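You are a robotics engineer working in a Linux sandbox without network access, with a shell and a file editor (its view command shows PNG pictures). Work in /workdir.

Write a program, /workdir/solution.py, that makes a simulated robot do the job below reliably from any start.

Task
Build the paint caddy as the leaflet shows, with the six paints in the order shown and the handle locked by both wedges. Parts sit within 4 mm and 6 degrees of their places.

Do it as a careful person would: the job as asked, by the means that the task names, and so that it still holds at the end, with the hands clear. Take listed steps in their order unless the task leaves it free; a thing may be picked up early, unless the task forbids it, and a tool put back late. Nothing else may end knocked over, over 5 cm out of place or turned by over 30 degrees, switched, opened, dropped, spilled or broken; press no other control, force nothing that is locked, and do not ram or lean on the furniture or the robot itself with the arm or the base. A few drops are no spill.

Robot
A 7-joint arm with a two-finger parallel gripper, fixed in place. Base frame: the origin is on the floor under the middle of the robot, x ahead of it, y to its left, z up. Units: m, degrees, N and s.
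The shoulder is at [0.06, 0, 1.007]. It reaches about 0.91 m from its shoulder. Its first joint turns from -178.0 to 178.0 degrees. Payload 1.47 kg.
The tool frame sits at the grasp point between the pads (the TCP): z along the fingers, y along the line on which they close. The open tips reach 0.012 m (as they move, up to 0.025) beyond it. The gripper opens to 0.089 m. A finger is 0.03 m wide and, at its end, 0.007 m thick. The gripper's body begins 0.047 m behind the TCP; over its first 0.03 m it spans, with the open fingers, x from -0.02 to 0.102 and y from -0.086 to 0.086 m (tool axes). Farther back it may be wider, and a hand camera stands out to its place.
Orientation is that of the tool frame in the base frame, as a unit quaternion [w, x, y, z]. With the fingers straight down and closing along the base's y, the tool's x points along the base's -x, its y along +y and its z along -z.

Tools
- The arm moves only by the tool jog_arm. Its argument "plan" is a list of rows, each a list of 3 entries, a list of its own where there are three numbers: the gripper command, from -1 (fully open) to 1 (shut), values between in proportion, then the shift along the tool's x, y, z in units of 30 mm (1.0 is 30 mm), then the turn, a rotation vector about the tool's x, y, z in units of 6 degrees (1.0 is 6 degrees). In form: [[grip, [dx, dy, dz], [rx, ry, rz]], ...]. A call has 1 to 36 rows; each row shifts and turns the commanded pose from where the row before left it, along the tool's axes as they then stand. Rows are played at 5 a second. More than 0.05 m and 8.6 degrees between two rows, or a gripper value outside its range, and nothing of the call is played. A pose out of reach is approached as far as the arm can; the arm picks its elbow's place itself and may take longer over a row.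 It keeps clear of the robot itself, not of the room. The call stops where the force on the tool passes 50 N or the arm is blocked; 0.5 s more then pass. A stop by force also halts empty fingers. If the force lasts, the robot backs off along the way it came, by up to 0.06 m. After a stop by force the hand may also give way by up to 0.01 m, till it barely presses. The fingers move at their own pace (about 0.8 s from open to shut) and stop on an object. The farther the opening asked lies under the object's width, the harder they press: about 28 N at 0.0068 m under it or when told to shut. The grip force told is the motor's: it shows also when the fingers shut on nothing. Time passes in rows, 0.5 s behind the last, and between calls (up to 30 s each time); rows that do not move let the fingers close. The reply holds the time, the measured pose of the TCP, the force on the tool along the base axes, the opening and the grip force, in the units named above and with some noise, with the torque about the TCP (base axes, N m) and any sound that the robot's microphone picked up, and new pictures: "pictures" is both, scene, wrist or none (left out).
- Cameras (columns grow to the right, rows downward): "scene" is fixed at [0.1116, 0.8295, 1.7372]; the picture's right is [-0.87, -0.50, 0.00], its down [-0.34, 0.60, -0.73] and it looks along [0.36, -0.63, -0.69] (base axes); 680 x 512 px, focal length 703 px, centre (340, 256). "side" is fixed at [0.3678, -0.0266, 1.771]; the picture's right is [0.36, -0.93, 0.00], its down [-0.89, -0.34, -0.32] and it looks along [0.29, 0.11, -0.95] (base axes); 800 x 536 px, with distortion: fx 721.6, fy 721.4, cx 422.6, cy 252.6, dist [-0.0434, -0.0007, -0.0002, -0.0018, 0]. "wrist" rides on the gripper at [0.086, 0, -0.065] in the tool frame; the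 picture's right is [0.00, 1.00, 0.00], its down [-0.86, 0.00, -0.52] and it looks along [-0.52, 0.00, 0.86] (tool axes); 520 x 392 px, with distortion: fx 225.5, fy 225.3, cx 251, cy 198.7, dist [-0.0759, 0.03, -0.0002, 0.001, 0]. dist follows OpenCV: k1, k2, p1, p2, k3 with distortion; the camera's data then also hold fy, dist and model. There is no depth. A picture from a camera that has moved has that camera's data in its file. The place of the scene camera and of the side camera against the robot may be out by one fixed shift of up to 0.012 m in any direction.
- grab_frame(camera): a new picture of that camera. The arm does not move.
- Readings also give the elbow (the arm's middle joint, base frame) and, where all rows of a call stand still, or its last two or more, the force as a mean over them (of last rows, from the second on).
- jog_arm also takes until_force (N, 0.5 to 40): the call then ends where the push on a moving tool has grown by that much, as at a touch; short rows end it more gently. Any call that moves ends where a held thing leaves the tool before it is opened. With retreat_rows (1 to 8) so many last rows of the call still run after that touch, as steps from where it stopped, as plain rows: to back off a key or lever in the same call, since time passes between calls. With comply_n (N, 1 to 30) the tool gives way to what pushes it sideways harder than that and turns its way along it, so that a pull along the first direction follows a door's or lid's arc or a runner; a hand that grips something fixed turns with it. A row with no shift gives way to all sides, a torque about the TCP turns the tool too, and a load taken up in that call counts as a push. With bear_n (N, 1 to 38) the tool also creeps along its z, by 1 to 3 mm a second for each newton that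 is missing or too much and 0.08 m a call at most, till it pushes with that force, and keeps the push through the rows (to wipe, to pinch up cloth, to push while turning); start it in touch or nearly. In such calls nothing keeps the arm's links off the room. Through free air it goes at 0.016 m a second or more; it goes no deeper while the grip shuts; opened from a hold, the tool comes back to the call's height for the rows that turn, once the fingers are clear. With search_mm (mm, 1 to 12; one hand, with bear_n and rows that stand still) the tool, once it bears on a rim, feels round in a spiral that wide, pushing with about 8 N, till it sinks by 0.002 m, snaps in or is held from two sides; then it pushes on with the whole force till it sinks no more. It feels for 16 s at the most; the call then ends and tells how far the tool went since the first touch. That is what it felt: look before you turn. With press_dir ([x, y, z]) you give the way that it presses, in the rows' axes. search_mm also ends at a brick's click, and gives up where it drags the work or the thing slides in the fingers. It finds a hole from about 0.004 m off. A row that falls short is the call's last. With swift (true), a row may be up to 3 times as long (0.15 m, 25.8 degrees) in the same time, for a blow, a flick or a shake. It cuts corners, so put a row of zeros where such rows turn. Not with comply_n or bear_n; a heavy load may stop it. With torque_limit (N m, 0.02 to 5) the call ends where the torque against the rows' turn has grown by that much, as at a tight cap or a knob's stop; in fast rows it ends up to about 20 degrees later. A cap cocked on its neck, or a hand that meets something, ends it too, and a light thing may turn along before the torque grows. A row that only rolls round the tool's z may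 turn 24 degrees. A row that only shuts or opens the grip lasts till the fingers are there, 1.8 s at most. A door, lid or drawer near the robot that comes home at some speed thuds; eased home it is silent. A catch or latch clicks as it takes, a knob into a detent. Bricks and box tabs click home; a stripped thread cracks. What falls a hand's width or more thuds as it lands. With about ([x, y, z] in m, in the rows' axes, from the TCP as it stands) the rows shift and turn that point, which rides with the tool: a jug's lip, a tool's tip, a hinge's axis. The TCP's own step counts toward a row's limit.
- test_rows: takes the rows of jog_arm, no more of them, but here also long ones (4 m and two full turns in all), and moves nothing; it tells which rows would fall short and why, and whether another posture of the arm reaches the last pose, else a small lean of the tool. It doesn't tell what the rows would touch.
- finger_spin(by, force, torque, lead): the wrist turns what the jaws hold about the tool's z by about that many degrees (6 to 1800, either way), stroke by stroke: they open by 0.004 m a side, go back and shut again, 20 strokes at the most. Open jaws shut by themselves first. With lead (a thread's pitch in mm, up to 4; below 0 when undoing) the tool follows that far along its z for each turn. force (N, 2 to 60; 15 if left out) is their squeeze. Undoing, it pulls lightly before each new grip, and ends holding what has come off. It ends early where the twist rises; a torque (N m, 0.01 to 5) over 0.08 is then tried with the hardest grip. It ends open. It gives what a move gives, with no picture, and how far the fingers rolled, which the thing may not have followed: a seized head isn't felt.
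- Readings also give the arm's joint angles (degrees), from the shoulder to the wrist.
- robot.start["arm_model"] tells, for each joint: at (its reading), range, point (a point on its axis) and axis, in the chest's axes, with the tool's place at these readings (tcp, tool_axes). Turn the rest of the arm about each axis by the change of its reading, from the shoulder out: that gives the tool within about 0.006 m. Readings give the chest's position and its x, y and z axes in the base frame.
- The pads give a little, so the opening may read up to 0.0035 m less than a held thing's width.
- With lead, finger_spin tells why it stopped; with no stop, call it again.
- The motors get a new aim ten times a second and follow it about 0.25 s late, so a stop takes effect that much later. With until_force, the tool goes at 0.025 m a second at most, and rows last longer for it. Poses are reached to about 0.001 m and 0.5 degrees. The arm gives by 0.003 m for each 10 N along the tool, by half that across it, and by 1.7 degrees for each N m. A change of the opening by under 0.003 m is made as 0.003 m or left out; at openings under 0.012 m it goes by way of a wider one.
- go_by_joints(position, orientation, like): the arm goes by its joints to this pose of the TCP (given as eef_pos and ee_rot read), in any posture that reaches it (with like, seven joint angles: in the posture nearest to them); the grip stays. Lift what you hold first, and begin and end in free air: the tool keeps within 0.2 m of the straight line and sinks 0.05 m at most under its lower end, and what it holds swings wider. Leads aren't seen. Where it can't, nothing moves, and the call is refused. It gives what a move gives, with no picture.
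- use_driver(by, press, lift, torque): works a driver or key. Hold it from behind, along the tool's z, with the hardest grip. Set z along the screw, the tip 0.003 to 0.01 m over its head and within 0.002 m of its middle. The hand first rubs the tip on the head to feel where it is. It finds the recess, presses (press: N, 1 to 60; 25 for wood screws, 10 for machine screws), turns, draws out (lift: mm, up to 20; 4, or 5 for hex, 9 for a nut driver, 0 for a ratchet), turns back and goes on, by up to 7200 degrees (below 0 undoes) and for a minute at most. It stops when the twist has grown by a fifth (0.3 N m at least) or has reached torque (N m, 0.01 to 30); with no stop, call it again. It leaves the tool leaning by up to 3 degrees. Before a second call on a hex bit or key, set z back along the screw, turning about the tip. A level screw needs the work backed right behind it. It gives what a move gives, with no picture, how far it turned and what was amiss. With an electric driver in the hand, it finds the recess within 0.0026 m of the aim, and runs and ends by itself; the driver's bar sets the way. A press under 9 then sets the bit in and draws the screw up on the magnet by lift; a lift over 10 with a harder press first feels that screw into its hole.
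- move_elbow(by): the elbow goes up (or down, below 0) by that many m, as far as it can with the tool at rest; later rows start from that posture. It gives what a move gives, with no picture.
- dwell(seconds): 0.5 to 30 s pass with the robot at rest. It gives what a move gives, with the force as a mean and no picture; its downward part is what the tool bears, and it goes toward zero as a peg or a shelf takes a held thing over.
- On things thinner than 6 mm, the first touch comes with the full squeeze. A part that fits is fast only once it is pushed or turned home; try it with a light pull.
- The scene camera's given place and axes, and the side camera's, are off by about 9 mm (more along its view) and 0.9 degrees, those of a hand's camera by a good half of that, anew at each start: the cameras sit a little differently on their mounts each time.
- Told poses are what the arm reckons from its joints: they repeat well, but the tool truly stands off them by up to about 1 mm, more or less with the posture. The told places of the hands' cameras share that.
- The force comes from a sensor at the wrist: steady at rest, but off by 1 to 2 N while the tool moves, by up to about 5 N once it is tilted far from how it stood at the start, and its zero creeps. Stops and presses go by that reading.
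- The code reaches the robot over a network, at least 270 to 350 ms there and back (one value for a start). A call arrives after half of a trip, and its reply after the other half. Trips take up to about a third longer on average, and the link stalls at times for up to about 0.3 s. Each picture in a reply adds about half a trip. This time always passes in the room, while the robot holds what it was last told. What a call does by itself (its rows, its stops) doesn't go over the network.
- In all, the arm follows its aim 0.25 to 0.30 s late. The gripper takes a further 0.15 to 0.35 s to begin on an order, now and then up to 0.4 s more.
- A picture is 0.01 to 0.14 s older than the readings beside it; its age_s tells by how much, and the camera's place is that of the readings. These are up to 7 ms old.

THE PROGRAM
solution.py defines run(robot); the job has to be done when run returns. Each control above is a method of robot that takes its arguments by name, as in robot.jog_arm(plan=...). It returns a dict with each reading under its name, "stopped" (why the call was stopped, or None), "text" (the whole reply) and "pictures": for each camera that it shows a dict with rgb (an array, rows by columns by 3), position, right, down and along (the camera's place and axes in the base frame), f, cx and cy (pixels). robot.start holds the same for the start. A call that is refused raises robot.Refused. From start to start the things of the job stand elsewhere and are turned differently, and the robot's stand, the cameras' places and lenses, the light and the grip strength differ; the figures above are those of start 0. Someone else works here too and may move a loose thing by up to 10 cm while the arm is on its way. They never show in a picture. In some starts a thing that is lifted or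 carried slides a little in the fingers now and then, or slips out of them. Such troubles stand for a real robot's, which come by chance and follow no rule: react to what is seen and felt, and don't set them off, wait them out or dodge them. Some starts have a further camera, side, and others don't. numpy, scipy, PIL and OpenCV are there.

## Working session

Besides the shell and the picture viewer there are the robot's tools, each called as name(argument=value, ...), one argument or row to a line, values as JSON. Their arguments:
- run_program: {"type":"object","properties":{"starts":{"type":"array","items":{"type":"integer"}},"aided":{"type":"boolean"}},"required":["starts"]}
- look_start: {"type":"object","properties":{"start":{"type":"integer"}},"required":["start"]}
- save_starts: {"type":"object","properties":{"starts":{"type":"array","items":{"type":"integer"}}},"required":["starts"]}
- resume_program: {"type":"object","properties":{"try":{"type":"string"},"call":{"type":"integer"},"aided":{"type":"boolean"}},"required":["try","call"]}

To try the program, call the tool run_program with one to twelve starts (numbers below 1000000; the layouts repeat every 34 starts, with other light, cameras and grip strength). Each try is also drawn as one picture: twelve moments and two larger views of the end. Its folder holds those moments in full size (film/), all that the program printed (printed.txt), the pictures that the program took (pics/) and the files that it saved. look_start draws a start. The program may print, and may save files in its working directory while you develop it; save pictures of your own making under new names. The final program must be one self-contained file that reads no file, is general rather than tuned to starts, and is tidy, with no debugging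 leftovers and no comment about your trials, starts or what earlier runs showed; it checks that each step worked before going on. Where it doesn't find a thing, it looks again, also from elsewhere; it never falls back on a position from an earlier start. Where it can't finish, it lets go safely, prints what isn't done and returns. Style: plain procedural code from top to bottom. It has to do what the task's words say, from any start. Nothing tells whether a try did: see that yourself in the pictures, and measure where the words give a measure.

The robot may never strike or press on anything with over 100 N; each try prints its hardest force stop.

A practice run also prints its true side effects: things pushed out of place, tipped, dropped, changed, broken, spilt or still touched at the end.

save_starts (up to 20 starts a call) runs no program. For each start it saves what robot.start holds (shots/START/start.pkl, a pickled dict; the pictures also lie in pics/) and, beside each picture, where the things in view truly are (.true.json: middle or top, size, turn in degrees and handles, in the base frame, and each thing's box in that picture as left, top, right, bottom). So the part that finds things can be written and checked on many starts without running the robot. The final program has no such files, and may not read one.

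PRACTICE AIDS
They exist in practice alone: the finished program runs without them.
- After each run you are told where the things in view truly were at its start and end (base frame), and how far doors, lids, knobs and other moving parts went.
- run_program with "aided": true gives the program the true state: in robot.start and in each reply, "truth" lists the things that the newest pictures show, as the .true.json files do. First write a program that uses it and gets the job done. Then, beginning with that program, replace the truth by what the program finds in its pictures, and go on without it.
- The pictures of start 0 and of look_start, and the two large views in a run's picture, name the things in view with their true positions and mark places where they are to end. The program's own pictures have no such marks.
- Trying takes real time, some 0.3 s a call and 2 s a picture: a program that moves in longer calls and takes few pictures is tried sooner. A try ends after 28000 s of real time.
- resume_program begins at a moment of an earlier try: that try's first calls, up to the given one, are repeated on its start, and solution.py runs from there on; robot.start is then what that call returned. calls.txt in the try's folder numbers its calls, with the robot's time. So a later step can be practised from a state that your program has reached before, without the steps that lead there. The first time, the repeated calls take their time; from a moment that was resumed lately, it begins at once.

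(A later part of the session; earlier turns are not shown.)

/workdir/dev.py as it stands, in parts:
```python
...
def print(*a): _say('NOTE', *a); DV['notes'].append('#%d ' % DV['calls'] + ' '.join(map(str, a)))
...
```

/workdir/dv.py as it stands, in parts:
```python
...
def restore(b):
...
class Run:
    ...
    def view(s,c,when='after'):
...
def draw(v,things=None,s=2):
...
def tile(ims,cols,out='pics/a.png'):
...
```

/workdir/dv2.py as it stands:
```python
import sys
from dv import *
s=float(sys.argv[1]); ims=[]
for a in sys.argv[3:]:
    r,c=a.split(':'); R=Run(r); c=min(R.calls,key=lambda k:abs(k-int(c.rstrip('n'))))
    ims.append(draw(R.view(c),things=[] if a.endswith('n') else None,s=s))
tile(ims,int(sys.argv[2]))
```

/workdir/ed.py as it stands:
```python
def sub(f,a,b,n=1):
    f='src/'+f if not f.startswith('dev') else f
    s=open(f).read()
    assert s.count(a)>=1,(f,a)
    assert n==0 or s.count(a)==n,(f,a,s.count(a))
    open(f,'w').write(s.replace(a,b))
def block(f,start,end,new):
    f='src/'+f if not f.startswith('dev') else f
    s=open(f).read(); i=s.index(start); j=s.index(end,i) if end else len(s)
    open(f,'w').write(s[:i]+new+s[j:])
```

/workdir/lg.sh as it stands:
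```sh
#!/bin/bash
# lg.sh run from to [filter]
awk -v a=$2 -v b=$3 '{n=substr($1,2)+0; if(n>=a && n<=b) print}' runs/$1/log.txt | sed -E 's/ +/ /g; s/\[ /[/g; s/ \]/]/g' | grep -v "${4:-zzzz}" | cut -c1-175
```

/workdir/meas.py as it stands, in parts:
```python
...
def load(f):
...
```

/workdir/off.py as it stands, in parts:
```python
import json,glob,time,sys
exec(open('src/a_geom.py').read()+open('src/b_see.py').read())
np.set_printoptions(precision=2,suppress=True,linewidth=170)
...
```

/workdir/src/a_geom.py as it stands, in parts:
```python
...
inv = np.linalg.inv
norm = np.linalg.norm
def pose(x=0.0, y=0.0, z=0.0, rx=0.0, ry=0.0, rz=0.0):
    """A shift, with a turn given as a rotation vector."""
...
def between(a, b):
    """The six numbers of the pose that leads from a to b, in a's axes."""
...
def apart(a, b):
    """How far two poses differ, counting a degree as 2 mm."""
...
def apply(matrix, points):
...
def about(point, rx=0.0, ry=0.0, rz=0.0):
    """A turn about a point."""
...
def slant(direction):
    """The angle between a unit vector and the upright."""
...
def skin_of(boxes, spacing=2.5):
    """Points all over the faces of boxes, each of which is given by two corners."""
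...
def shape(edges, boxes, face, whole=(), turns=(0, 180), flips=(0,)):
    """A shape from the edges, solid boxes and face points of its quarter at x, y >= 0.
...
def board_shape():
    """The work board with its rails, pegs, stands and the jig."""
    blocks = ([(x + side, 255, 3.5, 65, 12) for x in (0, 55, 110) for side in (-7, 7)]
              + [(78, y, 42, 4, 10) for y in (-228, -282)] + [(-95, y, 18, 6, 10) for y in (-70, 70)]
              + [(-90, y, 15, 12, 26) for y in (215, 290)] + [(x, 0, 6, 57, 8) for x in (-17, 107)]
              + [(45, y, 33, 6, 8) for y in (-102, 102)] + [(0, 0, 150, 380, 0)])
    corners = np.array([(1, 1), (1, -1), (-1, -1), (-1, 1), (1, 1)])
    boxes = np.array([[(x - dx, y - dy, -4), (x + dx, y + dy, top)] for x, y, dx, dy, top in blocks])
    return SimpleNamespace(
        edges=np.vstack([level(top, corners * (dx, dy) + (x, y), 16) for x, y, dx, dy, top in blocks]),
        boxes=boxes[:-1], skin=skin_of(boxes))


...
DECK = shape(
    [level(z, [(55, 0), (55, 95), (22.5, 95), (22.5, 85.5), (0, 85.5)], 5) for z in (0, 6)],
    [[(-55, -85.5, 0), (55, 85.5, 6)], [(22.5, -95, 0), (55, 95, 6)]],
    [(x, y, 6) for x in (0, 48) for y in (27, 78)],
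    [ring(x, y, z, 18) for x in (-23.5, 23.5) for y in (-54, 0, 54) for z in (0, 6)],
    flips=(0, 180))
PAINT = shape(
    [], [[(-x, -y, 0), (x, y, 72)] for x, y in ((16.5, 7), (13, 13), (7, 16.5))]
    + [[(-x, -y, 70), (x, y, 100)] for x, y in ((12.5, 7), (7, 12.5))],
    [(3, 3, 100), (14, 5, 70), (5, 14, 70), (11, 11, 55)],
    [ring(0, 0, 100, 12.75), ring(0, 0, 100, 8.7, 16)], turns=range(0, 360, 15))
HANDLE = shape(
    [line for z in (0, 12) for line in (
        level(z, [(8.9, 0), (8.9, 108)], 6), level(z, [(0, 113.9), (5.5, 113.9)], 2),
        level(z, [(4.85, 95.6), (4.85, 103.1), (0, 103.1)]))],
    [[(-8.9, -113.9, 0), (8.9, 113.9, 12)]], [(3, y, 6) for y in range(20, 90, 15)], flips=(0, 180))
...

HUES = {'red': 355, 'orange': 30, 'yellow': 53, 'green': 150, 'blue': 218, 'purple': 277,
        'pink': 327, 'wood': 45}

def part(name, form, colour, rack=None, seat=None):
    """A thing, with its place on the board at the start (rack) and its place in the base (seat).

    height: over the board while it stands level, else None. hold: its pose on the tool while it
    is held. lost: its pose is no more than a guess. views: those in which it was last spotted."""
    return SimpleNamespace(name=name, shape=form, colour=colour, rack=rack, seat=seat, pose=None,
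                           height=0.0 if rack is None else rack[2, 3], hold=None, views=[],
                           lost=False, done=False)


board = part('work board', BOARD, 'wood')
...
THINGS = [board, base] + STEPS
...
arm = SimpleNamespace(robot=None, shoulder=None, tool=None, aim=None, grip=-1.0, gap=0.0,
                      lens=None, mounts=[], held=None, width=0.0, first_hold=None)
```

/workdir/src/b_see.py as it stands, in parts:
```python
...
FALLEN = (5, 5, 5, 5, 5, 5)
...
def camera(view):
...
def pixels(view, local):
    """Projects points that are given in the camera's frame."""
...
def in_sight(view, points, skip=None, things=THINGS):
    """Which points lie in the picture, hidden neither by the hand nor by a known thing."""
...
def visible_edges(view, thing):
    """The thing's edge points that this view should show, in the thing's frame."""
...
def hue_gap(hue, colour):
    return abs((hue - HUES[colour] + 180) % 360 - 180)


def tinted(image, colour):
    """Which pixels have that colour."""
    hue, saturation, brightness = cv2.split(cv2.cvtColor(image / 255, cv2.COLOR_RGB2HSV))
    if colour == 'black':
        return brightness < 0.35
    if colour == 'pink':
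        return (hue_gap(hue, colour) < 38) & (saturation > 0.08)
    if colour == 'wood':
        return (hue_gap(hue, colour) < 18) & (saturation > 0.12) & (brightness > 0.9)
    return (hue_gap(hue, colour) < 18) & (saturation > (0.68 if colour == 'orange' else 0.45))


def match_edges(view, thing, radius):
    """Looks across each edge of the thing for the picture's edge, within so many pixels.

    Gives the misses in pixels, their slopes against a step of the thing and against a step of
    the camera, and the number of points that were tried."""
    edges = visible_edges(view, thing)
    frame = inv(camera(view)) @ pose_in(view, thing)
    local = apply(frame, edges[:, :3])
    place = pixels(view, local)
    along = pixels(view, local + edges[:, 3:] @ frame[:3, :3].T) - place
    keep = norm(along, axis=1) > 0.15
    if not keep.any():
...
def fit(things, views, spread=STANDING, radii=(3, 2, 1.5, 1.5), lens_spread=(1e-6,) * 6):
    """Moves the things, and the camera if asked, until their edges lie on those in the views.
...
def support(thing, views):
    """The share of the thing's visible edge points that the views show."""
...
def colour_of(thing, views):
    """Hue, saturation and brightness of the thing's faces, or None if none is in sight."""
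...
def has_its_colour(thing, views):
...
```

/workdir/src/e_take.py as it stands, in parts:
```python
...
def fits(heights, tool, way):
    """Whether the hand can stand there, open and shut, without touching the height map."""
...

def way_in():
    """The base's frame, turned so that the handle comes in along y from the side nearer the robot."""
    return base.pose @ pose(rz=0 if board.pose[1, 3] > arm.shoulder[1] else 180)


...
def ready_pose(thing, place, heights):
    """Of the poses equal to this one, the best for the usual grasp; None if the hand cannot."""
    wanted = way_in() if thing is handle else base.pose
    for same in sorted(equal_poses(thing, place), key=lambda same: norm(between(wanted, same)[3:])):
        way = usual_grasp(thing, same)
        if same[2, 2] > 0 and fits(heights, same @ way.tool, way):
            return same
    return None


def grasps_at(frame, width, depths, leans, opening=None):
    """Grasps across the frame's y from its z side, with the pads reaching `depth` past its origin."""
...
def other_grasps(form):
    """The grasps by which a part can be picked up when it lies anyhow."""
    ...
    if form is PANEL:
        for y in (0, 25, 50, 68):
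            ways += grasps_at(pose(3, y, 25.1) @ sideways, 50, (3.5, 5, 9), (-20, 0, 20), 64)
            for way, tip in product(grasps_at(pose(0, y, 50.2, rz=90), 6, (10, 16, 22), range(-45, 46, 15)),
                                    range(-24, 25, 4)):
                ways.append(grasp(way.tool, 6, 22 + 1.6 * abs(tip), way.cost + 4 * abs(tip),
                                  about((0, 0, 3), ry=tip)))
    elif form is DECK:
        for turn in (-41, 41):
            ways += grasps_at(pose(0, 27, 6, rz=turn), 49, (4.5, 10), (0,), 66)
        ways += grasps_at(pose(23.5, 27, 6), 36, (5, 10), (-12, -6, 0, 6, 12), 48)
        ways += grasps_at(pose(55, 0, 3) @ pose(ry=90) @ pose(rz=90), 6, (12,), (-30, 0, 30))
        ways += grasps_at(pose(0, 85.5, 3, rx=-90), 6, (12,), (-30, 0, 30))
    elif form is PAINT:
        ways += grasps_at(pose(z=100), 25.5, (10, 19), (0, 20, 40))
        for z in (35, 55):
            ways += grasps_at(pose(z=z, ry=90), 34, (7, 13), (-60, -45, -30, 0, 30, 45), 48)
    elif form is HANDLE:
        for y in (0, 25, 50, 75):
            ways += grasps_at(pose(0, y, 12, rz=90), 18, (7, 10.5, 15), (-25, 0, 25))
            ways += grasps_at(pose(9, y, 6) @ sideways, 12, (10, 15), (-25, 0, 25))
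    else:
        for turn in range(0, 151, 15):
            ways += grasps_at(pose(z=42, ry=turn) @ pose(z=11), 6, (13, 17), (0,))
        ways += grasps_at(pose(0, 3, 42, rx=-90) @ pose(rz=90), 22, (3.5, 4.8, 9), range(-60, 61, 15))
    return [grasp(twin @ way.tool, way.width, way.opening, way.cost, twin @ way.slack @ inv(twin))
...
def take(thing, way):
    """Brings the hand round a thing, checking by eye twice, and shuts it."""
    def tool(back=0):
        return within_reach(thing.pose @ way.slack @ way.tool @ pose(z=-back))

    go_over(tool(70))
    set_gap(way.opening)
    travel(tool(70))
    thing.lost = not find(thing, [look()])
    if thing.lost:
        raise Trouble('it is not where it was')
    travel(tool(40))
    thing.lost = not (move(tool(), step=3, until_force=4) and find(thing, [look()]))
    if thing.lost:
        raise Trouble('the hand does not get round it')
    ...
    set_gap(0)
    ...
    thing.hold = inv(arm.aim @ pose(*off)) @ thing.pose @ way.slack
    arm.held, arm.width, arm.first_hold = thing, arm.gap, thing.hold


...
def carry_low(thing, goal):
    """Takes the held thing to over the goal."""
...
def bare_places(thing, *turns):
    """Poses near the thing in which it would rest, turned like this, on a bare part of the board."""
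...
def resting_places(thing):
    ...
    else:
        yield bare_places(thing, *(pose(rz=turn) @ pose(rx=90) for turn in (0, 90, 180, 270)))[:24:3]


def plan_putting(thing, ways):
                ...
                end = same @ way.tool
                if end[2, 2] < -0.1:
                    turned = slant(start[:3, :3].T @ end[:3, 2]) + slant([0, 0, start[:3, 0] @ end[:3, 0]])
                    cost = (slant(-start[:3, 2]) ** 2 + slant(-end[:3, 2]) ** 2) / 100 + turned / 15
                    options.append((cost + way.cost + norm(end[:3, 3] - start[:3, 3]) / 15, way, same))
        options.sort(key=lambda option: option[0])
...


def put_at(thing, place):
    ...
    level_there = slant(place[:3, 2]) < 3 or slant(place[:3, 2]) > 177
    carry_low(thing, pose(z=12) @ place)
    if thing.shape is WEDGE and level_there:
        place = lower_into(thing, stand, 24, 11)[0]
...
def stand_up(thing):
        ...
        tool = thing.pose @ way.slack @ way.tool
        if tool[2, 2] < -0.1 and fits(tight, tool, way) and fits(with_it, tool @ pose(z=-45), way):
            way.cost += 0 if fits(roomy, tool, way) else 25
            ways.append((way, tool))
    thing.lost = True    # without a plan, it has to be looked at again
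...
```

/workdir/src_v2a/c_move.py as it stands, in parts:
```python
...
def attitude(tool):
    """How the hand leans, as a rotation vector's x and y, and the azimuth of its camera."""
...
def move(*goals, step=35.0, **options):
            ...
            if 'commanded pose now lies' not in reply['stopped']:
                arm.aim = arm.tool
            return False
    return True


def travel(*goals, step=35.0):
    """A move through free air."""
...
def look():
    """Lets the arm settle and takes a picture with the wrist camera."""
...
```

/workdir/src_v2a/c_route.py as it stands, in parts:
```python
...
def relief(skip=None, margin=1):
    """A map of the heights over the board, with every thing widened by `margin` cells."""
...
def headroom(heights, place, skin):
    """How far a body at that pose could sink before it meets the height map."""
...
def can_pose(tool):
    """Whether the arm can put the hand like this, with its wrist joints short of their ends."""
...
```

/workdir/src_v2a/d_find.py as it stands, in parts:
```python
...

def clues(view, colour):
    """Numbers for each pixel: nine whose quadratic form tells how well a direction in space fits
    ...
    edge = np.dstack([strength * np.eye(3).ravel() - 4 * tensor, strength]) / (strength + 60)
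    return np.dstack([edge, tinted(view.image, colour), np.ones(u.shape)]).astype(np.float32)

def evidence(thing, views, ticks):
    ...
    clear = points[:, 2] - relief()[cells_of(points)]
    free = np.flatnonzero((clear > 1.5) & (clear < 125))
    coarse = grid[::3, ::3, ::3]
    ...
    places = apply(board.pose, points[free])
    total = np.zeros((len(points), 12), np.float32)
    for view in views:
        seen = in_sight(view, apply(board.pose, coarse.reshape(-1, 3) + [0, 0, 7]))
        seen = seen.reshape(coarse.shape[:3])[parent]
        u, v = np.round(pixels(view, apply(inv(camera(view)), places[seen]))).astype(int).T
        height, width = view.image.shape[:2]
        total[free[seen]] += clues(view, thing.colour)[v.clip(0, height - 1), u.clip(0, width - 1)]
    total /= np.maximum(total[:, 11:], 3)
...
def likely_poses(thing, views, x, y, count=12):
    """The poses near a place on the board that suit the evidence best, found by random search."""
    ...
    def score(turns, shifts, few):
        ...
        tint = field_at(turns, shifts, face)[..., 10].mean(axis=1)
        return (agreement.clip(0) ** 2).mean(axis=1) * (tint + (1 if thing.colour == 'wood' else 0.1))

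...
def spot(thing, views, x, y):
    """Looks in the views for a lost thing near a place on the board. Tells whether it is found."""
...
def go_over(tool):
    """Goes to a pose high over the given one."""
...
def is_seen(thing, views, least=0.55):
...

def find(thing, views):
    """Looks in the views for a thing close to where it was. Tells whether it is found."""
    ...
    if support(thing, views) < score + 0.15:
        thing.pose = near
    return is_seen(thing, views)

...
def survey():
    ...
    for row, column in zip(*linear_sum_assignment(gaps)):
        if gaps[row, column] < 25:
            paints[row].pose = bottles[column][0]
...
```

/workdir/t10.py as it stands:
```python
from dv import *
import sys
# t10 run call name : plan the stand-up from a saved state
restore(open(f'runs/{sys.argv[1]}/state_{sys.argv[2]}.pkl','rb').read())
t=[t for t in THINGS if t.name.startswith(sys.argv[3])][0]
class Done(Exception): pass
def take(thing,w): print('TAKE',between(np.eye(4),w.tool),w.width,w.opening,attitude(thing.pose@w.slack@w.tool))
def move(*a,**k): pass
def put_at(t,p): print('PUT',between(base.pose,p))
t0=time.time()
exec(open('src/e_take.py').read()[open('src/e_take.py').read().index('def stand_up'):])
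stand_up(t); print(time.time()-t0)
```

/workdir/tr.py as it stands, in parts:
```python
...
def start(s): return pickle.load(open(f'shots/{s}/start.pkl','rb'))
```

run_program(
  starts=[25],
  aided=true,
)

```text
start 25: the program ran to its end; ended at 57 s after 31 calls; force stops 0; side effects: none; picture: runs/024_start25/film.png
truly, at the start (base frame, m): caddy side middle [0.597, 0.415, 0.774], turned -90.0 degrees; caddy side middle [0.652, 0.415, 0.774], turned -90.0 degrees; caddy divider middle [0.707, 0.415, 0.774], turned -90.0 degrees; bottle deck middle [0.675, -0.095, 0.762], turned -90.0 degrees; sealed red paint middle [0.562, -0.165, 0.799], turned -82.0 degrees; sealed orange paint middle [0.492, -0.025, 0.799], turned -104.0 degrees; sealed yellow paint middle [0.562, -0.095, 0.799], turned -70.0 degrees; sealed green paint middle [0.492, -0.165, 0.799], turned -95.0 degrees; sealed blue paint middle [0.562, -0.025, 0.799], turned -78.0 degrees; sealed purple paint middle [0.492, -0.095, 0.799], turned -108.0 degrees; caddy handle middle [0.502, 0.16, 0.765], turned -90.0 degrees; handle wedge middle [0.507, 0.375, 0.778], turned -90.0 degrees; handle wedge middle [0.507, 0.45, 0.778], turned -90.0 degrees
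truly, at the end (base frame, m): caddy side middle [0.597, 0.415, 0.774], turned -90.0 degrees; caddy side middle [0.652, 0.415, 0.774], turned -90.0 degrees; caddy divider middle [0.707, 0.415, 0.774], turned -90.0 degrees; bottle deck middle [0.675, -0.095, 0.762], turned -90.0 degrees; sealed red paint middle [0.562, -0.165, 0.799], turned -82.0 degrees; sealed orange paint middle [0.492, -0.025, 0.799], turned -104.0 degrees; sealed yellow paint middle [0.562, -0.095, 0.799], turned -70.0 degrees; sealed green paint middle [0.492, -0.165, 0.799], turned -95.0 degrees; sealed blue paint middle [0.562, -0.025, 0.799], turned -78.0 degrees; sealed purple paint middle [0.492, -0.095, 0.799], turned -108.0 degrees; caddy handle middle [0.502, 0.16, 0.765], turned -90.0 degrees; handle wedge middle [0.507, 0.375, 0.778], turned -90.0 degrees; handle wedge middle [0.507, 0.45, 0.778], turned -90.0 degrees; caddy base middle [0.642, 0.16, 0.836], turned -90.0 degrees; paint caddy work board middle [0.597, 0.16, 0.757], turned -90.0 degrees
560 160 -90 69 296 326 would fall short: row 1, 2, 3 (row 1: the arm would meet the robot's body; short by 0.003 m and 12.0 degrees; another posture of the arm reaches the last pose)
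560 160 -90 55 298 340 would fall short: row 2, 3 (row 2: the arm would meet the robot's body; short by 0.135 m and 0.0 degrees; another posture of the arm reaches the last pose)
560 160 90 69 296 326 every row is in reach
560 160 90 55 298 340 every row is in reach
510 0 -90 69 248 237 would fall short: row 2, 3 (row 2: joint 5, 7 at its end (1 is at the shoulder); short by 0.016 m and 0.0 degrees; another posture of the arm reaches the last pose)
510 0 -90 55 227 250 every row is in reach
510 0 90 69 248 237 would fall short: row 2, 3 (row 2: joint 5 at its end (1 is at the shoulder); short by 0.019 m and 0.0 degrees; another posture of the arm reaches the last pose)
510 0 90 55 227 250 every row is in reach
560 0 -90 69 290 284 every row is in reach
560 0 -90 55 273 300 every row is in reach
560 0 90 69 290 284 every row is in reach
560 0 90 55 273 300 every row is in reach
600 0 -90 69 325 322 every row is in reach
600 0 -90 55 310 340 every row is in reach
600 0 90 69 325 322 every row is in reach
600 0 90 55 310 340 every row is in reach
640 60 -90 69 358 366 every row is in reach
640 60 -90 55 352 384 every row is in reach
640 60 90 69 358 366 every row is in reach
640 60 90 55 352 384 every row is in reach
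```

```bash
cd /workdir && cp -r src src_v2b && cat > e1.py <<'E'
from ed import *
sub('a_geom.py',"""HUES = {'red': 355, 'orange': 30, 'yellow': 53, 'green': 150, 'blue': 218, 'purple': 277,
        'pink': 327, 'wood': 45}""","""# For each colour: its hue, how far the light may shift that, and its least saturation.
COLOURS = {'red': (357, 18, 0.45), 'orange': (28, 18, 0.68), 'yellow': (52, 18, 0.45),
           'green': (144, 32, 0.38), 'blue': (220, 24, 0.42), 'purple': (286, 30, 0.38),
           'pink': (327, 38, 0.08), 'wood': (45, 18, 0.12)}""")
sub('a_geom.py',"""is held. lost: its pose is no more than a guess. views: those in which it was last spotted.\"\"\"""",
"""is held. lost: its pose is no more than a guess. views: those in which it was last spotted.
    tried: the poses at which the hand has tried to take it or to put it down.\"\"\"""")
sub('a_geom.py',"""                           lost=False, done=False)""","""                           tried=[], lost=False, done=False)""")
sub('b_see.py',"HUES[colour]","COLOURS[colour][0]")
block('b_see.py',"    if colour == 'pink':\n        return (hue_gap","\n\n\ndef match_edges","""    _, spread, palest = COLOURS[colour]
    darkest = 0.9 if colour == 'wood' else 0
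    return (hue_gap(hue, colour) < spread) & (saturation > palest) & (brightness > darkest)""")
sub('d_find.py',"if gaps[row, column] < 25:","if gaps[row, column] < 40:")
sub('c_move.py',"""                arm.aim = arm.tool
            return False
    return True""","""                arm.aim = arm.tool
            return False
        if apart(arm.aim, arm.tool) > 25:    # the arm has fallen short: its aim goes back to it
            move(arm.tool)
            return False
    return True""")
sub('d_find.py',"def find(thing, views):","def find(thing, views, least=0.55):")
sub('d_find.py',"""        thing.pose = near
    return is_seen(thing, views)""","""        thing.pose = near
    return is_seen(thing, views, least)""")
sub('e_take.py',"and find(thing, [look()]))","and find(thing, [look()], 0.38))")
sub('e_take.py',"""def way_in():""",'''def strikes(thing, tool):
    """How often the hand has been sent to about this pose in vain."""
    return sum(np.abs((tool - old)[:3] * [100, 100, 100, 1]).max() < 25 for old in thing.tried)


def way_in():''')
sub('e_take.py',"""        if same[2, 2] > 0 and fits(heights, same @ way.tool, way):""","""        if same[2, 2] > 0 and strikes(thing, same @ way.tool) < 3 and fits(heights, same @ way.tool, way):""")
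sub('e_take.py',"""    go_over(tool(70))
""","""    thing.tried.append(tool())
    go_over(tool(70))
""")
sub('e_take.py',"""    arm.held, arm.width, arm.first_hold = thing, arm.gap, thing.hold""","""    arm.held, arm.width, arm.first_hold, thing.tried = thing, arm.gap, thing.hold, []""")
sub('e_take.py',"""                if end[2, 2] < -0.1:
""","""                if end[2, 2] < -0.1 and strikes(thing, end) < 2:
""")
sub('e_take.py',"""                    options.append((cost + way.cost + norm(end[:3, 3] - start[:3, 3]) / 15, way, same))""",
"""                    cost += way.cost + 50 * strikes(thing, end) + norm(end[:3, 3] - start[:3, 3]) / 15
                    options.append((cost, way, same))""")
sub('e_take.py',"""    carry_low(thing, pose(z=12) @ place)
""","""    thing.tried.append(place @ inv(thing.hold))
    carry_low(thing, pose(z=12) @ place)
""")
sub('e_take.py',"""        if tool[2, 2] < -0.1 and fits(tight, tool, way) and fits(with_it, tool @ pose(z=-45), way):
            way.cost += 0 if fits(roomy, tool, way) else 25
""","""        if (tool[2, 2] < -0.1 and strikes(thing, tool) < 2 and fits(tight, tool, way)
                and fits(with_it, tool @ pose(z=-45), way)):
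            way.cost += 50 * strikes(thing, tool) + (0 if fits(roomy, tool, way) else 25)
""")
block('e_take.py',"        for turn in (-41, 41):","    elif form is HANDLE:","""        for x, y, turn, width in ((0, 27, 41, 49), (0, 27, -41, 49), (23.5, 27, 0, 31.4),
                                  (0, 0, 90, 24.4), (0, 54, 90, 24.4)):    # in two holes
            ways += grasps_at(pose(x, y, 6, rz=turn), width, (5, 10), (-12, -6, 0, 6, 12), width + 15)
        for edge in [pose(55, y, 3) @ sideways @ pose(rz=-90) @ pose(rz=90) for y in (-54, 0, 54)] + [
                pose(x, y, 3, rx=-90) for x, y in ((-39, 95), (0, 85.5), (39, 95))]:
            ways += grasps_at(edge, 6, (12, 20), range(-60, 61, 15))
    elif form is PAINT:
        ways += grasps_at(pose(z=100), 25.5, (10, 19), (0, 20, 40))
        for z, width in ((18, 34), (35, 34), (55, 34), (88, 25.5)):
            ways += grasps_at(pose(z=z, ry=90), width, (7, 13), (-60, -45, -30, 0, 30, 45), width + 13)
""")
E
PYTHONPATH=. python e1.py; cat > t11.py <<'E'
from dv import *
import sys,collections
restore(open(f'runs/{sys.argv[1]}/state_{sys.argv[2]}.pkl','rb').read())
thing=[t for t in THINGS if t.name.startswith(sys.argv[3])][0]; thing.lost=False
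tight, roomy, with_it, ways = relief(thing, 1), relief(thing, 4), relief(), []
n=0;why=collections.Counter()
for way in other_grasps(thing.shape):
    tool = thing.pose @ way.slack @ way.tool
    if tool[2,2]<-0.1:
        n+=1
        a,b=fits(tight, tool, way), fits(with_it, tool @ pose(z=-45), way)
        why[(way.width,'pose',bool(can_pose(tool)),'tight',bool(a),'back',bool(b))]+=1
        if a and b: ways.append((way,tool))
print(n,len(ways)); print(*sorted(why.items()),sep='\n')
for w,t in ways[:6]: print(between(np.eye(4),w.tool), w.width, attitude(t))
E
python t11.py 023_start13 225 blue; python t11.py 023_start28 137 deck;  python t10.py 023_start13 225 blue; python - <<'E'
from dv import *
sideways=pose(ry=90) @ pose(rz=90)
print(sideways.round(2)); print(pose(0,85.5,3,rx=-90).round(2))
E
```

```text
1136 7
((25.5, 'pose', False, 'tight', False, 'back', False), 58)
((25.5, 'pose', True, 'tight', False, 'back', False), 235)
((25.5, 'pose', True, 'tight', False, 'back', True), 51)
((34, 'pose', False, 'tight', False, 'back', False), 158)
((34, 'pose', True, 'tight', False, 'back', False), 520)
((34, 'pose', True, 'tight', False, 'back', True), 106)
((34, 'pose', True, 'tight', True, 'back', False), 1)
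((34, 'pose', True, 'tight', True, 'back', True), 7)
[  20.11   -5.39   23.85 -159.83   21.04   66.2 ] 34 [-44.4  -23.27 -90.94]
[ 21.39   0.    20.39 155.88   0.   -90.  ] 34 [-30.27 -10.22 -83.82]
[  20.66   -5.54   20.39 -148.44   19.54   85.7 ] 34 [-28.96 -23.79 -87.74]
[  21.39    0.     20.39   -0.   -120.     -0.  ] 34 [-30.27 -10.22  96.18]
[  20.66   -5.54   20.39  -15.69 -119.2    -9.06] 34 [-28.96 -23.79  92.26]
[ 16.26   4.36  18.    11.77 -89.44  11.77] 34 [-2.46  8.18 97.77]
608 40
((6, 'pose', False, 'tight', False, 'back', False), 284)
((6, 'pose', True, 'tight', False, 'back', False), 66)
((6, 'pose', True, 'tight', False, 'back', True), 18)
((6, 'pose', True, 'tight', True, 'back', False), 2)
((6, 'pose', True, 'tight', True, 'back', True), 38)
((24.4, 'pose', False, 'tight', False, 'back', False), 80)
((31.4, 'pose', False, 'tight', False, 'back', False), 36)
((31.4, 'pose', True, 'tight', False, 'back', False), 2)
((31.4, 'pose', True, 'tight', True, 'back', False), 2)
((49, 'pose', False, 'tight', False, 'back', False), 75)
((49, 'pose', True, 'tight', False, 'back', False), 2)
((49, 'pose', True, 'tight', True, 'back', False), 1)
((49, 'pose', True, 'tight', True, 'back', True), 2)
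[ -0.15  27.13  26.2  163.88 -61.27  17.22] 49 [ 40.72  -8.48 -43.01]
[ -0.15  27.13  21.2  163.88 -61.27  17.22] 49 [ 40.72  -8.48 -43.01]
[-68.84  65.99   3.    87.75  23.51  23.51] 6 [-36.05 -33.82  13.47]
[-71.52  60.56   3.    84.92  35.18  35.18] 6 [-30.23 -49.44  19.69]
[-72.26  56.89   3.    80.93  46.72  46.72] 6 [-22.01 -64.31  26.5 ]
[-71.01  54.93   3.    75.73  58.11  58.11] 6 [-11.06 -78.05  34.21]
TAKE [ 16.26   4.36  18.    11.77 -89.44  11.77] 34 47 [-2.46  8.18 97.77]
PUT [ -90.56 -167.85   16.47  -69.27  -69.29  -69.27]
1.3738272190093994
[[ 0. -0.  1.  0.]
 [ 1.  0.  0.  0.]
 [-0.  1.  0.  0.]
 [ 0.  0.  0.  1.]]
[[ 1.  -0.   0.   0. ]
 [ 0.   0.   1.  85.5]
 [-0.  -1.   0.   3. ]
 [ 0.   0.   0.   1. ]]
```

```bash
cd /workdir && cat > e1.py <<'E'
from ed import *
block('e_take.py',"        for edge in [pose(55, y, 3)","    elif form is PAINT:","""        for edge in ([pose(55, y, 3) @ sideways for y in (0, 27, 75)]
                     + [pose(x, y, 3, rx=-90) for x, y in ((0, 85.5), (39, 95))]):
            ways += grasps_at(edge, 6, (12, 20), range(-60, 61, 15))
""")
sub('e_take.py',"""    else:
        yield bare_places(thing, *(pose(rz=turn)""","""    elif thing is deck:    # slanted over its rails, onto which it falls flat
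        places = [board.pose @ thing.rack @ about((55 * x, 95 * y, 0), rx=-angle * y, ry=angle * x)
                  for angle in (15, 25, 35, 50) for x, y in ((1, 0), (-1, 0), (0, 1), (0, -1))]
        yield [pose(z=-headroom(relief(thing, 0), place, DECK.skin)) @ place for place in places]
    else:
        yield bare_places(thing, *(pose(rz=turn)""")
E
PYTHONPATH=. python e1.py; python t10.py 023_start28 137 deck; cat > t14.py <<'E'
from dv import *
import sys
# t14 run call : redo a spot
R=Run(sys.argv[1]); d=pickle.load(open(f'runs/{sys.argv[1]}/spot_{sys.argv[2]}.pkl','rb'))
views=[R.view(c,None) for c in d['calls']]; restore(d['snap'])
t=[t for t in THINGS if t.name==d['name']][0]; t.views=[]
for v in views:
    for k in v.truth:
        if t.name.split()[-1] in k['name']: print('truth',apply(inv(board.pose),1000*np.array(k['centre'])),k['yaw'],k['tilt'])
t0=time.time(); g=likely_poses(t,views,d['x'],d['y']); t.lost=False
for t.pose in g:
    a=apply(inv(board.pose)@t.pose,t.shape.middle)
    fit([t], views, FALLEN, (4, 3, 3, 2, 1.5, 1.5)); print(a,apply(inv(board.pose)@t.pose,t.shape.middle),'slant %.0f'%slant(t.pose[:3,2]),'sup %.2f'%support(t,views),has_its_colour(t,views),sum(len(visible_edges(v,t)) for v in views))
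t.lost=True
print(spot(t,views,d['x'],d['y']),time.time()-t0)
tile([draw(v,[t],1) for v in views],3)
E
ls runs/023_start33/spot*; python t14.py 023_start33 146
```

```text
TAKE [ -0.15  27.13  26.2  163.88 -61.27  17.22] 49 64 [ 40.72  -8.48 -43.01]
PUT [  31.66 -255.19    9.82   -0.      0.     -0.2 ]
0.24377036094665527
runs/023_start33/spot_146.pkl
runs/023_start33/spot_158.pkl
runs/023_start33/spot_170.pkl
runs/023_start33/spot_182.pkl
runs/023_start33/spot_194.pkl
runs/023_start33/spot_207.pkl
runs/023_start33/spot_219.pkl
runs/023_start33/spot_231.pkl
runs/023_start33/spot_243.pkl
runs/023_start33/spot_255.pkl
runs/023_start33/spot_268.pkl
runs/023_start33/spot_280.pkl
runs/023_start33/spot_292.pkl
runs/023_start33/spot_304.pkl
runs/023_start33/spot_316.pkl
runs/023_start33/spot_329.pkl
runs/023_start33/spot_341.pkl
runs/023_start33/spot_363.pkl
runs/023_start33/spot_375.pkl
runs/023_start33/spot_387.pkl
runs/023_start33/spot_399.pkl
runs/023_start33/spot_411.pkl
runs/023_start33/spot_424.pkl
runs/023_start33/spot_436.pkl
runs/023_start33/spot_448.pkl
runs/023_start33/spot_460.pkl
runs/023_start33/spot_472.pkl
runs/023_start33/spot_485.pkl
runs/023_start33/spot_497.pkl
runs/023_start33/spot_509.pkl
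runs/023_start33/spot_521.pkl
runs/023_start33/spot_533.pkl
runs/023_start33/spot_72.pkl
truth [ -5.04 -97.94  90.53] -165.0 70
truth [ -5.04 -97.94  90.53] -165.0 70
truth [ -5.04 -97.94  90.53] -165.0 70
truth [ -5.04 -97.94  90.53] -165.0 70
truth [ -5.04 -97.94  90.53] -165.0 70
truth [ -5.04 -97.94  90.53] -165.0 70
[-153.86  112.65   61.24] [-153.48  111.27   64.98] slant 5 sup 0.19 True 910
[ 7.03 84.46 77.47] [ 7.64 86.1  75.81] slant 112 sup 0.26 True 818
[100.59  56.37  67.38] [98.13 58.64 71.02] slant 90 sup 0.40 True 1193
[ 5.86 25.05 73.71] [ 5.82 24.5  74.59] slant 113 sup 0.27 True 1105
[ 5.26 83.87 73.58] [ 5.54 83.07 75.31] slant 113 sup 0.29 True 928
[ 44.73 106.81  21.98] [ 45.39 111.68  11.64] slant 1 sup 0.37 True 681
[ 8.71 40.81 82.78] [ 9.09 39.78 84.05] slant 113 sup 0.29 True 1104
[ 0.7  77.17 64.26] [ 1.94 79.17 60.45] slant 68 sup 0.30 True 865
[100.55  98.21  57.35] [ 97.67 101.76  56.92] slant 90 sup 0.39 True 1057
[44.23 80.79 22.75] [45.52 84.92 12.52] slant 1 sup 0.33 True 796
[100.87  50.6   33.4 ] [98.12 54.41 27.95] slant 91 sup 0.44 True 828
[ 5.95 98.26 77.99] [  7.06 100.6   74.04] slant 68 sup 0.27 True 766
False 16.782278299331665
```

View /workdir/pics/a.png

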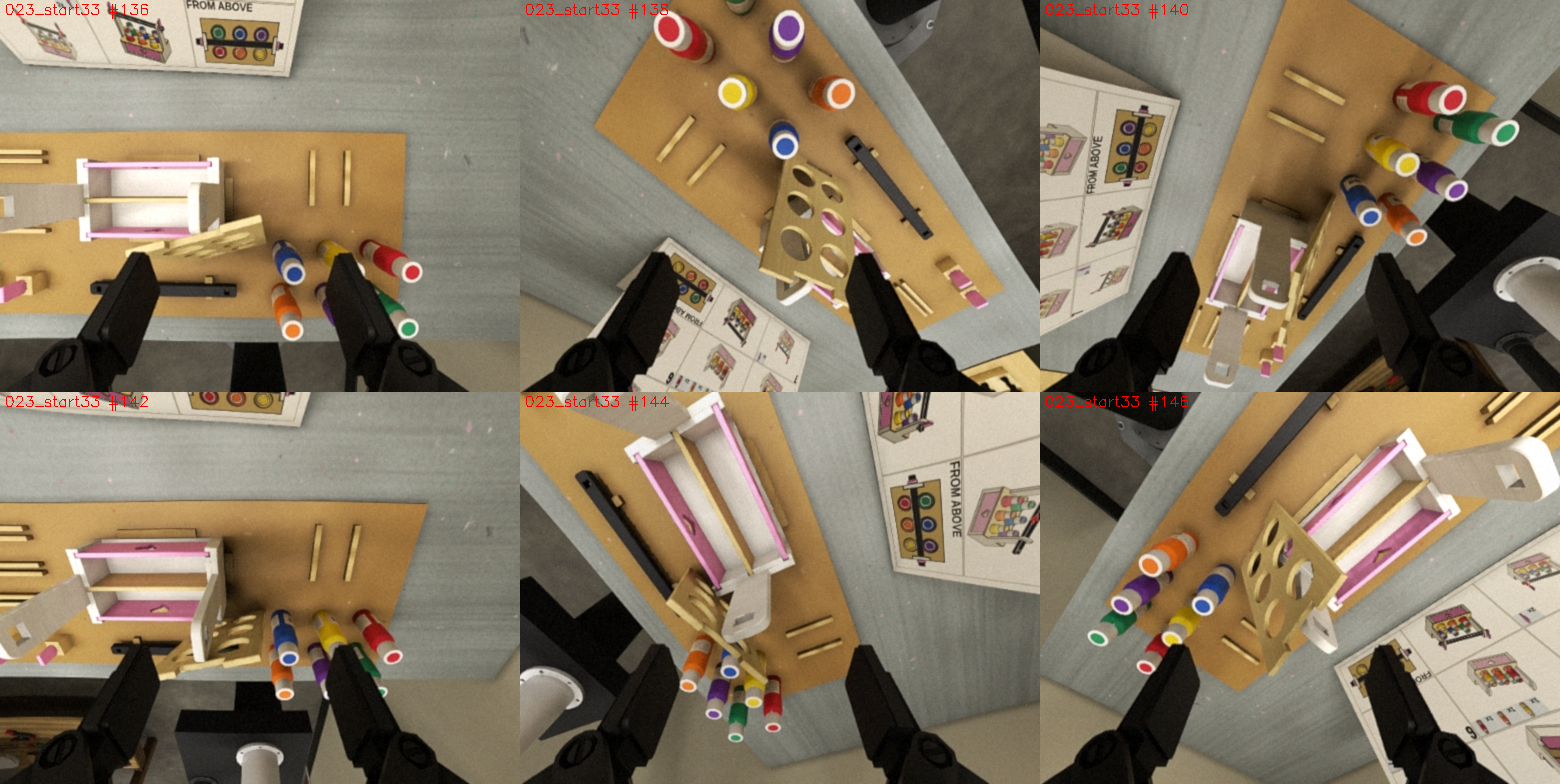

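```bash
cd /workdir && cat > t15.py <<'E'
from dv import *
ims=[]
for r,c in (('023_start33',138),('023_start33',146),('023_start28',129),('023_start16',288),('023_start25',19),('022_start20',19)):
    R=Run(r); c=min(R.calls,key=lambda k:abs(k-c)); v=R.view(c)
    h,s,b=cv2.split(cv2.cvtColor(v.image/255,cv2.COLOR_RGB2HSV))
    g=np.array([(x,y,0) for x in range(-140,141,20) for y in range(-370,371,20)],float); p=apply(board.pose,g); p=p[in_sight(v,p)]
    u=pixels(v,apply(inv(camera(v)),p)).round().astype(int); hb=h[u[:,1],u[:,0]]; m=np.median(hb)
    print(r,np.percentile(hb,[5,25,50,75,95]),np.percentile(s[u[:,1],u[:,0]],[5,50,95]))
    t=(h>m+3.5)&(h<m+30)&(s>0.15)
    im=v.rgb.copy(); im[t]=(im[t]*0.3+np.array([0,0,255])*0.7); ims.append(im)
tile(ims,3)
E
python t15.py
```

```text
023_start33 [32.01 33.49 35.66 37.75 38.71] [0.5  0.55 0.61]
023_start33 [32.38 33.3  34.97 37.27 39.76] [0.48 0.58 0.64]
023_start28 [36.1  38.76 40.32 41.51 46.48] [0.37 0.46 0.55]
023_start16 [35.65 39.47 41.03 42.07 50.32] [0.23 0.42 0.51]
023_start25 [28.83 32.63 34.38 38.56 68.51] [0.1  0.56 0.64]
022_start20 [ 38.01  40.5   43.38  57.02 185.26] [0.03 0.41 0.56]
```

View /workdir/pics/a.png

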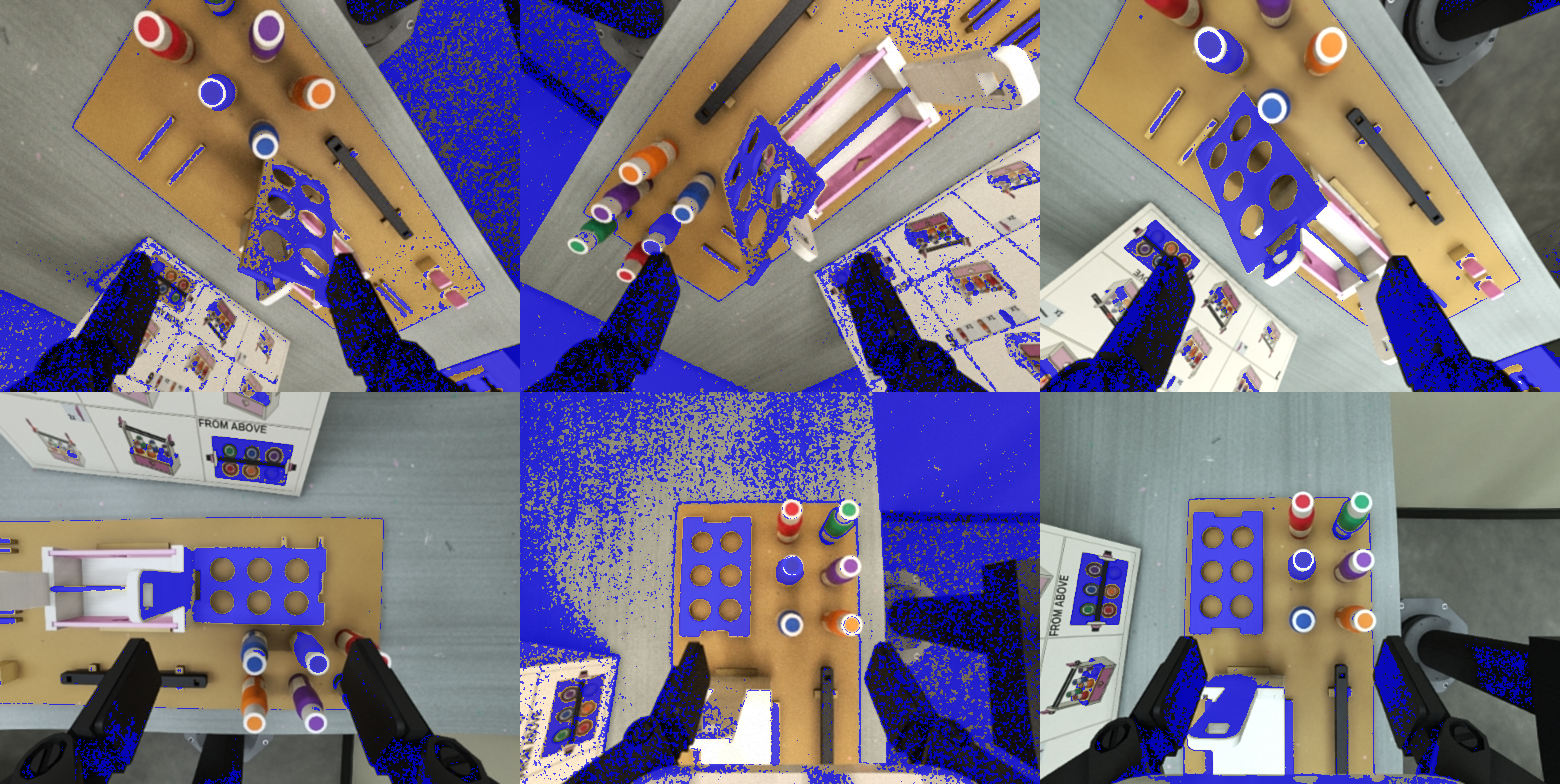

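```bash
cd /workdir && cat > e1.py <<'E'
from ed import *
sub('a_geom.py',"'wood': (45, 18, 0.12)}","'wood': (53, 13.5, 0.15)}")
sub('a_geom.py',"""        boxes=boxes[:-1], skin=skin_of(boxes))""","""        boxes=boxes[:-1], skin=skin_of(boxes),
        face=np.array([(x, y, 0) for x in range(-130, 131, 20) for y in range(-360, 361, 20)]))""")
block('b_see.py',"def tinted(","\n\n\ndef match_edges",'''def tinted(image, colour, cast=0.0):
    """Which pixels have that colour, in a light that shifts its hue by `cast`."""
    hue, saturation, brightness = cv2.split(cv2.cvtColor(image / 255, cv2.COLOR_RGB2HSV))
    if colour == 'black':
        return brightness < 0.35
    _, spread, palest = COLOURS[colour]
    return (hue_gap(hue - cast, colour) < spread) & (saturation > palest) & (brightness > 0.12)''')
sub('d_find.py',"def clues(view, colour):","def clues(view, colour, cast):")
sub('d_find.py',"tinted(view.image, colour)","tinted(view.image, colour, cast)")
sub('d_find.py',"clues(view, thing.colour)[","clues(view, thing.colour, cast)[")
sub('d_find.py',"(clear < 125))","(clear < np.ptp(thing.shape.skin) / 2 + 85))")
sub('d_find.py',"""    total = np.zeros((len(points), 12), np.float32)
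""","""    total = np.zeros((len(points), 12), np.float32)
    # The wood of the parts is only a little yellower than that of the board.
    shade = colour_of(board, views) if thing.colour == 'wood' else None
    cast = 0 if shade is None else shade[0] - 36
""")
sub('d_find.py',"(1 if thing.colour == 'wood' else 0.1)","(0.3 if thing.colour == 'wood' else 0.1)")
E
PYTHONPATH=. python e1.py; sed -i 's/(clear < np.ptp(thing.shape.skin) \/ 2 + 85))/(clear < max(np.ptp(thing.shape.skin) + 10, 125)))/' src/d_find.py; cat > t16.py <<'E'
from dv import *
import sys,glob,re
# t16 names run:call ... : redo spots, compare with the truth
def one(r,c):
    R=Run(r); d=pickle.load(open(f'runs/{r}/spot_{c}.pkl','rb'))
    if not any(n in d['name'] for n in sys.argv[1].split(',')): return
    views=[R.view(k,None) for k in d['calls']]; restore(d['snap'])
    t=[t for t in THINGS if t.name==d['name']][0]; t.views=[]
    tr=[1000*np.array(k['centre']) for v in views for k in v.truth if t.name.split()[-1] in k['name']]
    t0=time.time(); ok=spot(t,views,d['x'],d['y'])
    e=min([norm(apply(t.pose,t.shape.middle)-p) for p in tr]+[999])
    print(r,c,t.name,ok,'sup %.2f err %.1f slant %.0f'%(support(t,views),e,slant(t.pose[:3,2])) if ok else '','%.0fs'%(time.time()-t0),flush=True)
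for a in sys.argv[2:]:
    if ':' in a: one(*a.split(':'))
    else:
        for r in sorted(glob.glob('runs/'+a+'*')):
            for c in sorted(int(re.findall(r'spot_(\d+)',f)[0]) for f in glob.glob(r+'/spot_*.pkl'))[:6]: one(r[5:],c)
E
(python t16.py deck 023_start33:146 023_start33:158 023_start33:207 023_start33:219 023_start33:363 023_start33:424 023_start28:137 023_start28:150 023_start28:214 023_start16:298 023_start19:190 023_start30:255 023_start3:150 > o1.txt &  python t16.py divider 022 023 > o2.txt; wait); cat o1.txt o2.txt
```

```text
023_start33 146 deck False  12s
023_start33 158 deck True sup 0.74 err 0.8 slant 70 12s
023_start33 207 deck True sup 0.70 err 0.5 slant 70 10s
023_start33 219 deck True sup 0.74 err 0.8 slant 70 9s
023_start33 363 deck False  9s
023_start33 424 deck False  10s
023_start28 137 deck True sup 0.73 err 0.4 slant 131 12s
023_start28 150 deck True sup 0.75 err 0.7 slant 131 12s
023_start28 214 deck True sup 0.75 err 0.6 slant 49 13s
023_start16 298 deck True sup 0.96 err 0.6 slant 178 14s
023_start19 190 deck True sup 0.91 err 1.3 slant 20 11s
023_start30 255 deck True sup 0.90 err 0.7 slant 161 11s
023_start3 150 deck True sup 0.84 err 1.3 slant 135 11s
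023_start16 161 divider True sup 0.96 err 0.5 slant 90 11s
023_start16 191 divider True sup 0.83 err 0.3 slant 90 11s
023_start16 233 divider True sup 0.73 err 5.8 slant 13 10s
023_start19 122 divider True sup 0.78 err 1.5 slant 110 9s
023_start27 272 divider True sup 0.92 err 0.6 slant 180 9s
023_start29 245 divider True sup 0.87 err 3.3 slant 172 10s
023_start31 123 divider True sup 0.77 err 2.3 slant 176 10s
023_start31 135 divider True sup 0.56 err 194.1 slant 111 10s
023_start31 147 divider False  10s
023_start31 159 divider True sup 0.62 err 10.8 slant 7 10s
023_start32 122 divider True sup 0.92 err 0.6 slant 0 10s
```

```bash
cd /workdir && ./lg.sh 023_start27 28 44 "fit base" | cut -c1-200; python crop.py "front side" 2 200 3 023_start27:33 023_start27:35 023_start27:39 2>&1 | tail -1; python dv2.py 1.4 2 023_start27:33 023_start27:39
```

```text
#28 t74 fit front side [-0.04 -0. 0.06 0. -0. -0.22] sup 0.88 [-44.38 255.16 -0.03 -0.01 0. -0.04]
#28 t74 fit front side [-0. 0.66 0.08 -0. -0. 0.01] sup 0.96 [-44.38 255.82 0.05 -0.01 0. -0.03]
#28 t74 fit front side [-0.04 -0. 0.08 0. -0. -0.21] sup 0.93 [-44.37 255.86 -0.02 -0.01 0. -0.03]
#28 t74 fit front side [-0.01 -0. 0.07 0. -0. 0.] sup 0.96 [-44.38 255.85 0.05 -0.01 0. -0.03]
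#30 t77 shut 5.9 24.0 [0.0, 0.3, -0.2]
#30 t77 ROUTE 0s 48 [-44 256 31 0] [-77 222 19 0] [-89 186 19 0] [-95 150 19 0] [-95 114 19 0] [-95 78 19 0] [-89 42 19 0] [-77 6 27 0] [-47 0 79 0]
#32 t95 move ok [-46.02 -0.29 78.34 -0.01 -0.01 -0.19] err [-0.28 0.98 0.66 -0.01 -0.01 0.19] F [-0.3, 0.1, -0.4] [-0.04, -0.05, 0.0]
#33 t96 HELD truth-est [0.29 0.4 18.2] yaw -90.0 tilt 0 est [-0.05 -0. -0.08]
#33 t96 hold [0.02 -0.23 10.49 -0.2 -3.56 0.2] sup 0.91 slid 10.5 turned 3.6 SLID
#34 t98 move ok [-46.24 0.04 72.73 0. -0.21 0.21] err [0.01 0.56 0.27 -0.2 0. -0.23] F [-0.3, -0.1, -0.1] [0.02, -0.04, 0.0]
#35 t99 HELD truth-est [0.62 0.06 7.31] yaw -90.0 tilt 4 est [-0.01 -0.17 0.2]
#35 t99 hold [0.01 -0.05 0. -0.07 0. 0.03] sup 0.80 slid 10.5 turned 3.6 SLID
#36 t102 move ok [-46.81 0.21 63.42 -0.08 0.29 0.19] err [0.3 0.46 -0.41 0.3 -0.08 -0.17] F [-0.2, 0.0, -0.3] [0.0, -0.03, -0.01]
#37 t104 move STOP [-46.93 -0.57 60.62 -0.16 0.21 0.11] err [-0.42 0.26 -0.03 0.21 -0.16 -0.09] F [0.2, -0.7, 0.0] [-0.03, -0.01, -0.01]
#38 t106 move ok [-46.91 -1. 68.02 -0.08 0.29 0.19] err [-0.5 0.1 -0.05 0.08 0.08 -0.08] F [-0.2, 0.1, -0.5] [-0.01, -0.03, 0.0]
#39 t107 HELD truth-est [1.07 0.63 7.43] yaw -90.0 tilt 4 est [-0.11 0.3 0.13]
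#39 t107 hold [-0. -0.04 -0. -0.03 0. 0.04] sup 0.78 slid 10.5 turned 3.6 SLID
#40 t109 move ok [-46.99 0.05 63. -0.16 0.18 -0.03] err [0.2 0.18 0.01 0.18 -0.16 0.04] F [-0.4, 0.3, -0.1] [-0.05, -0.01, -0.04]
#41 t112 move STOP [-47.19 -1.15 60. -0.16 0.18 -0.03] err [-1. -0.03 -0.06 0.18 -0.16 0.04] F [0.0, -1.0, 0.0] [-0.03, -0.05, -0.02]
#42 t113 move ok [-47.27 -1.77 68. -0.08 0.26 0.05] err [-0.7 -0. -0.04 0.08 0.08 -0.08] F [-0.3, 0.2, -0.1] [-0.04, -0.03, -0.02]
#43 t114 HELD truth-est [0.76 0.75 7.51] yaw -90.0 tilt 4 est [-0.1 0.25 -0.02]
#43 t114 hold [0.01 -0.02 -0. -0.02 0. 0.02] sup 0.75 slid 10.5 turned 3.6 SLID
#44 t117 move ok [-45.9 0.55 62.99 -0.16 0.17 -0.08] err [0.69 0.56 0.05 0.16 -0.16 0.09] F [-0.3, 0.2, 0.0] [-0.06, 0.02, -0.03]
```

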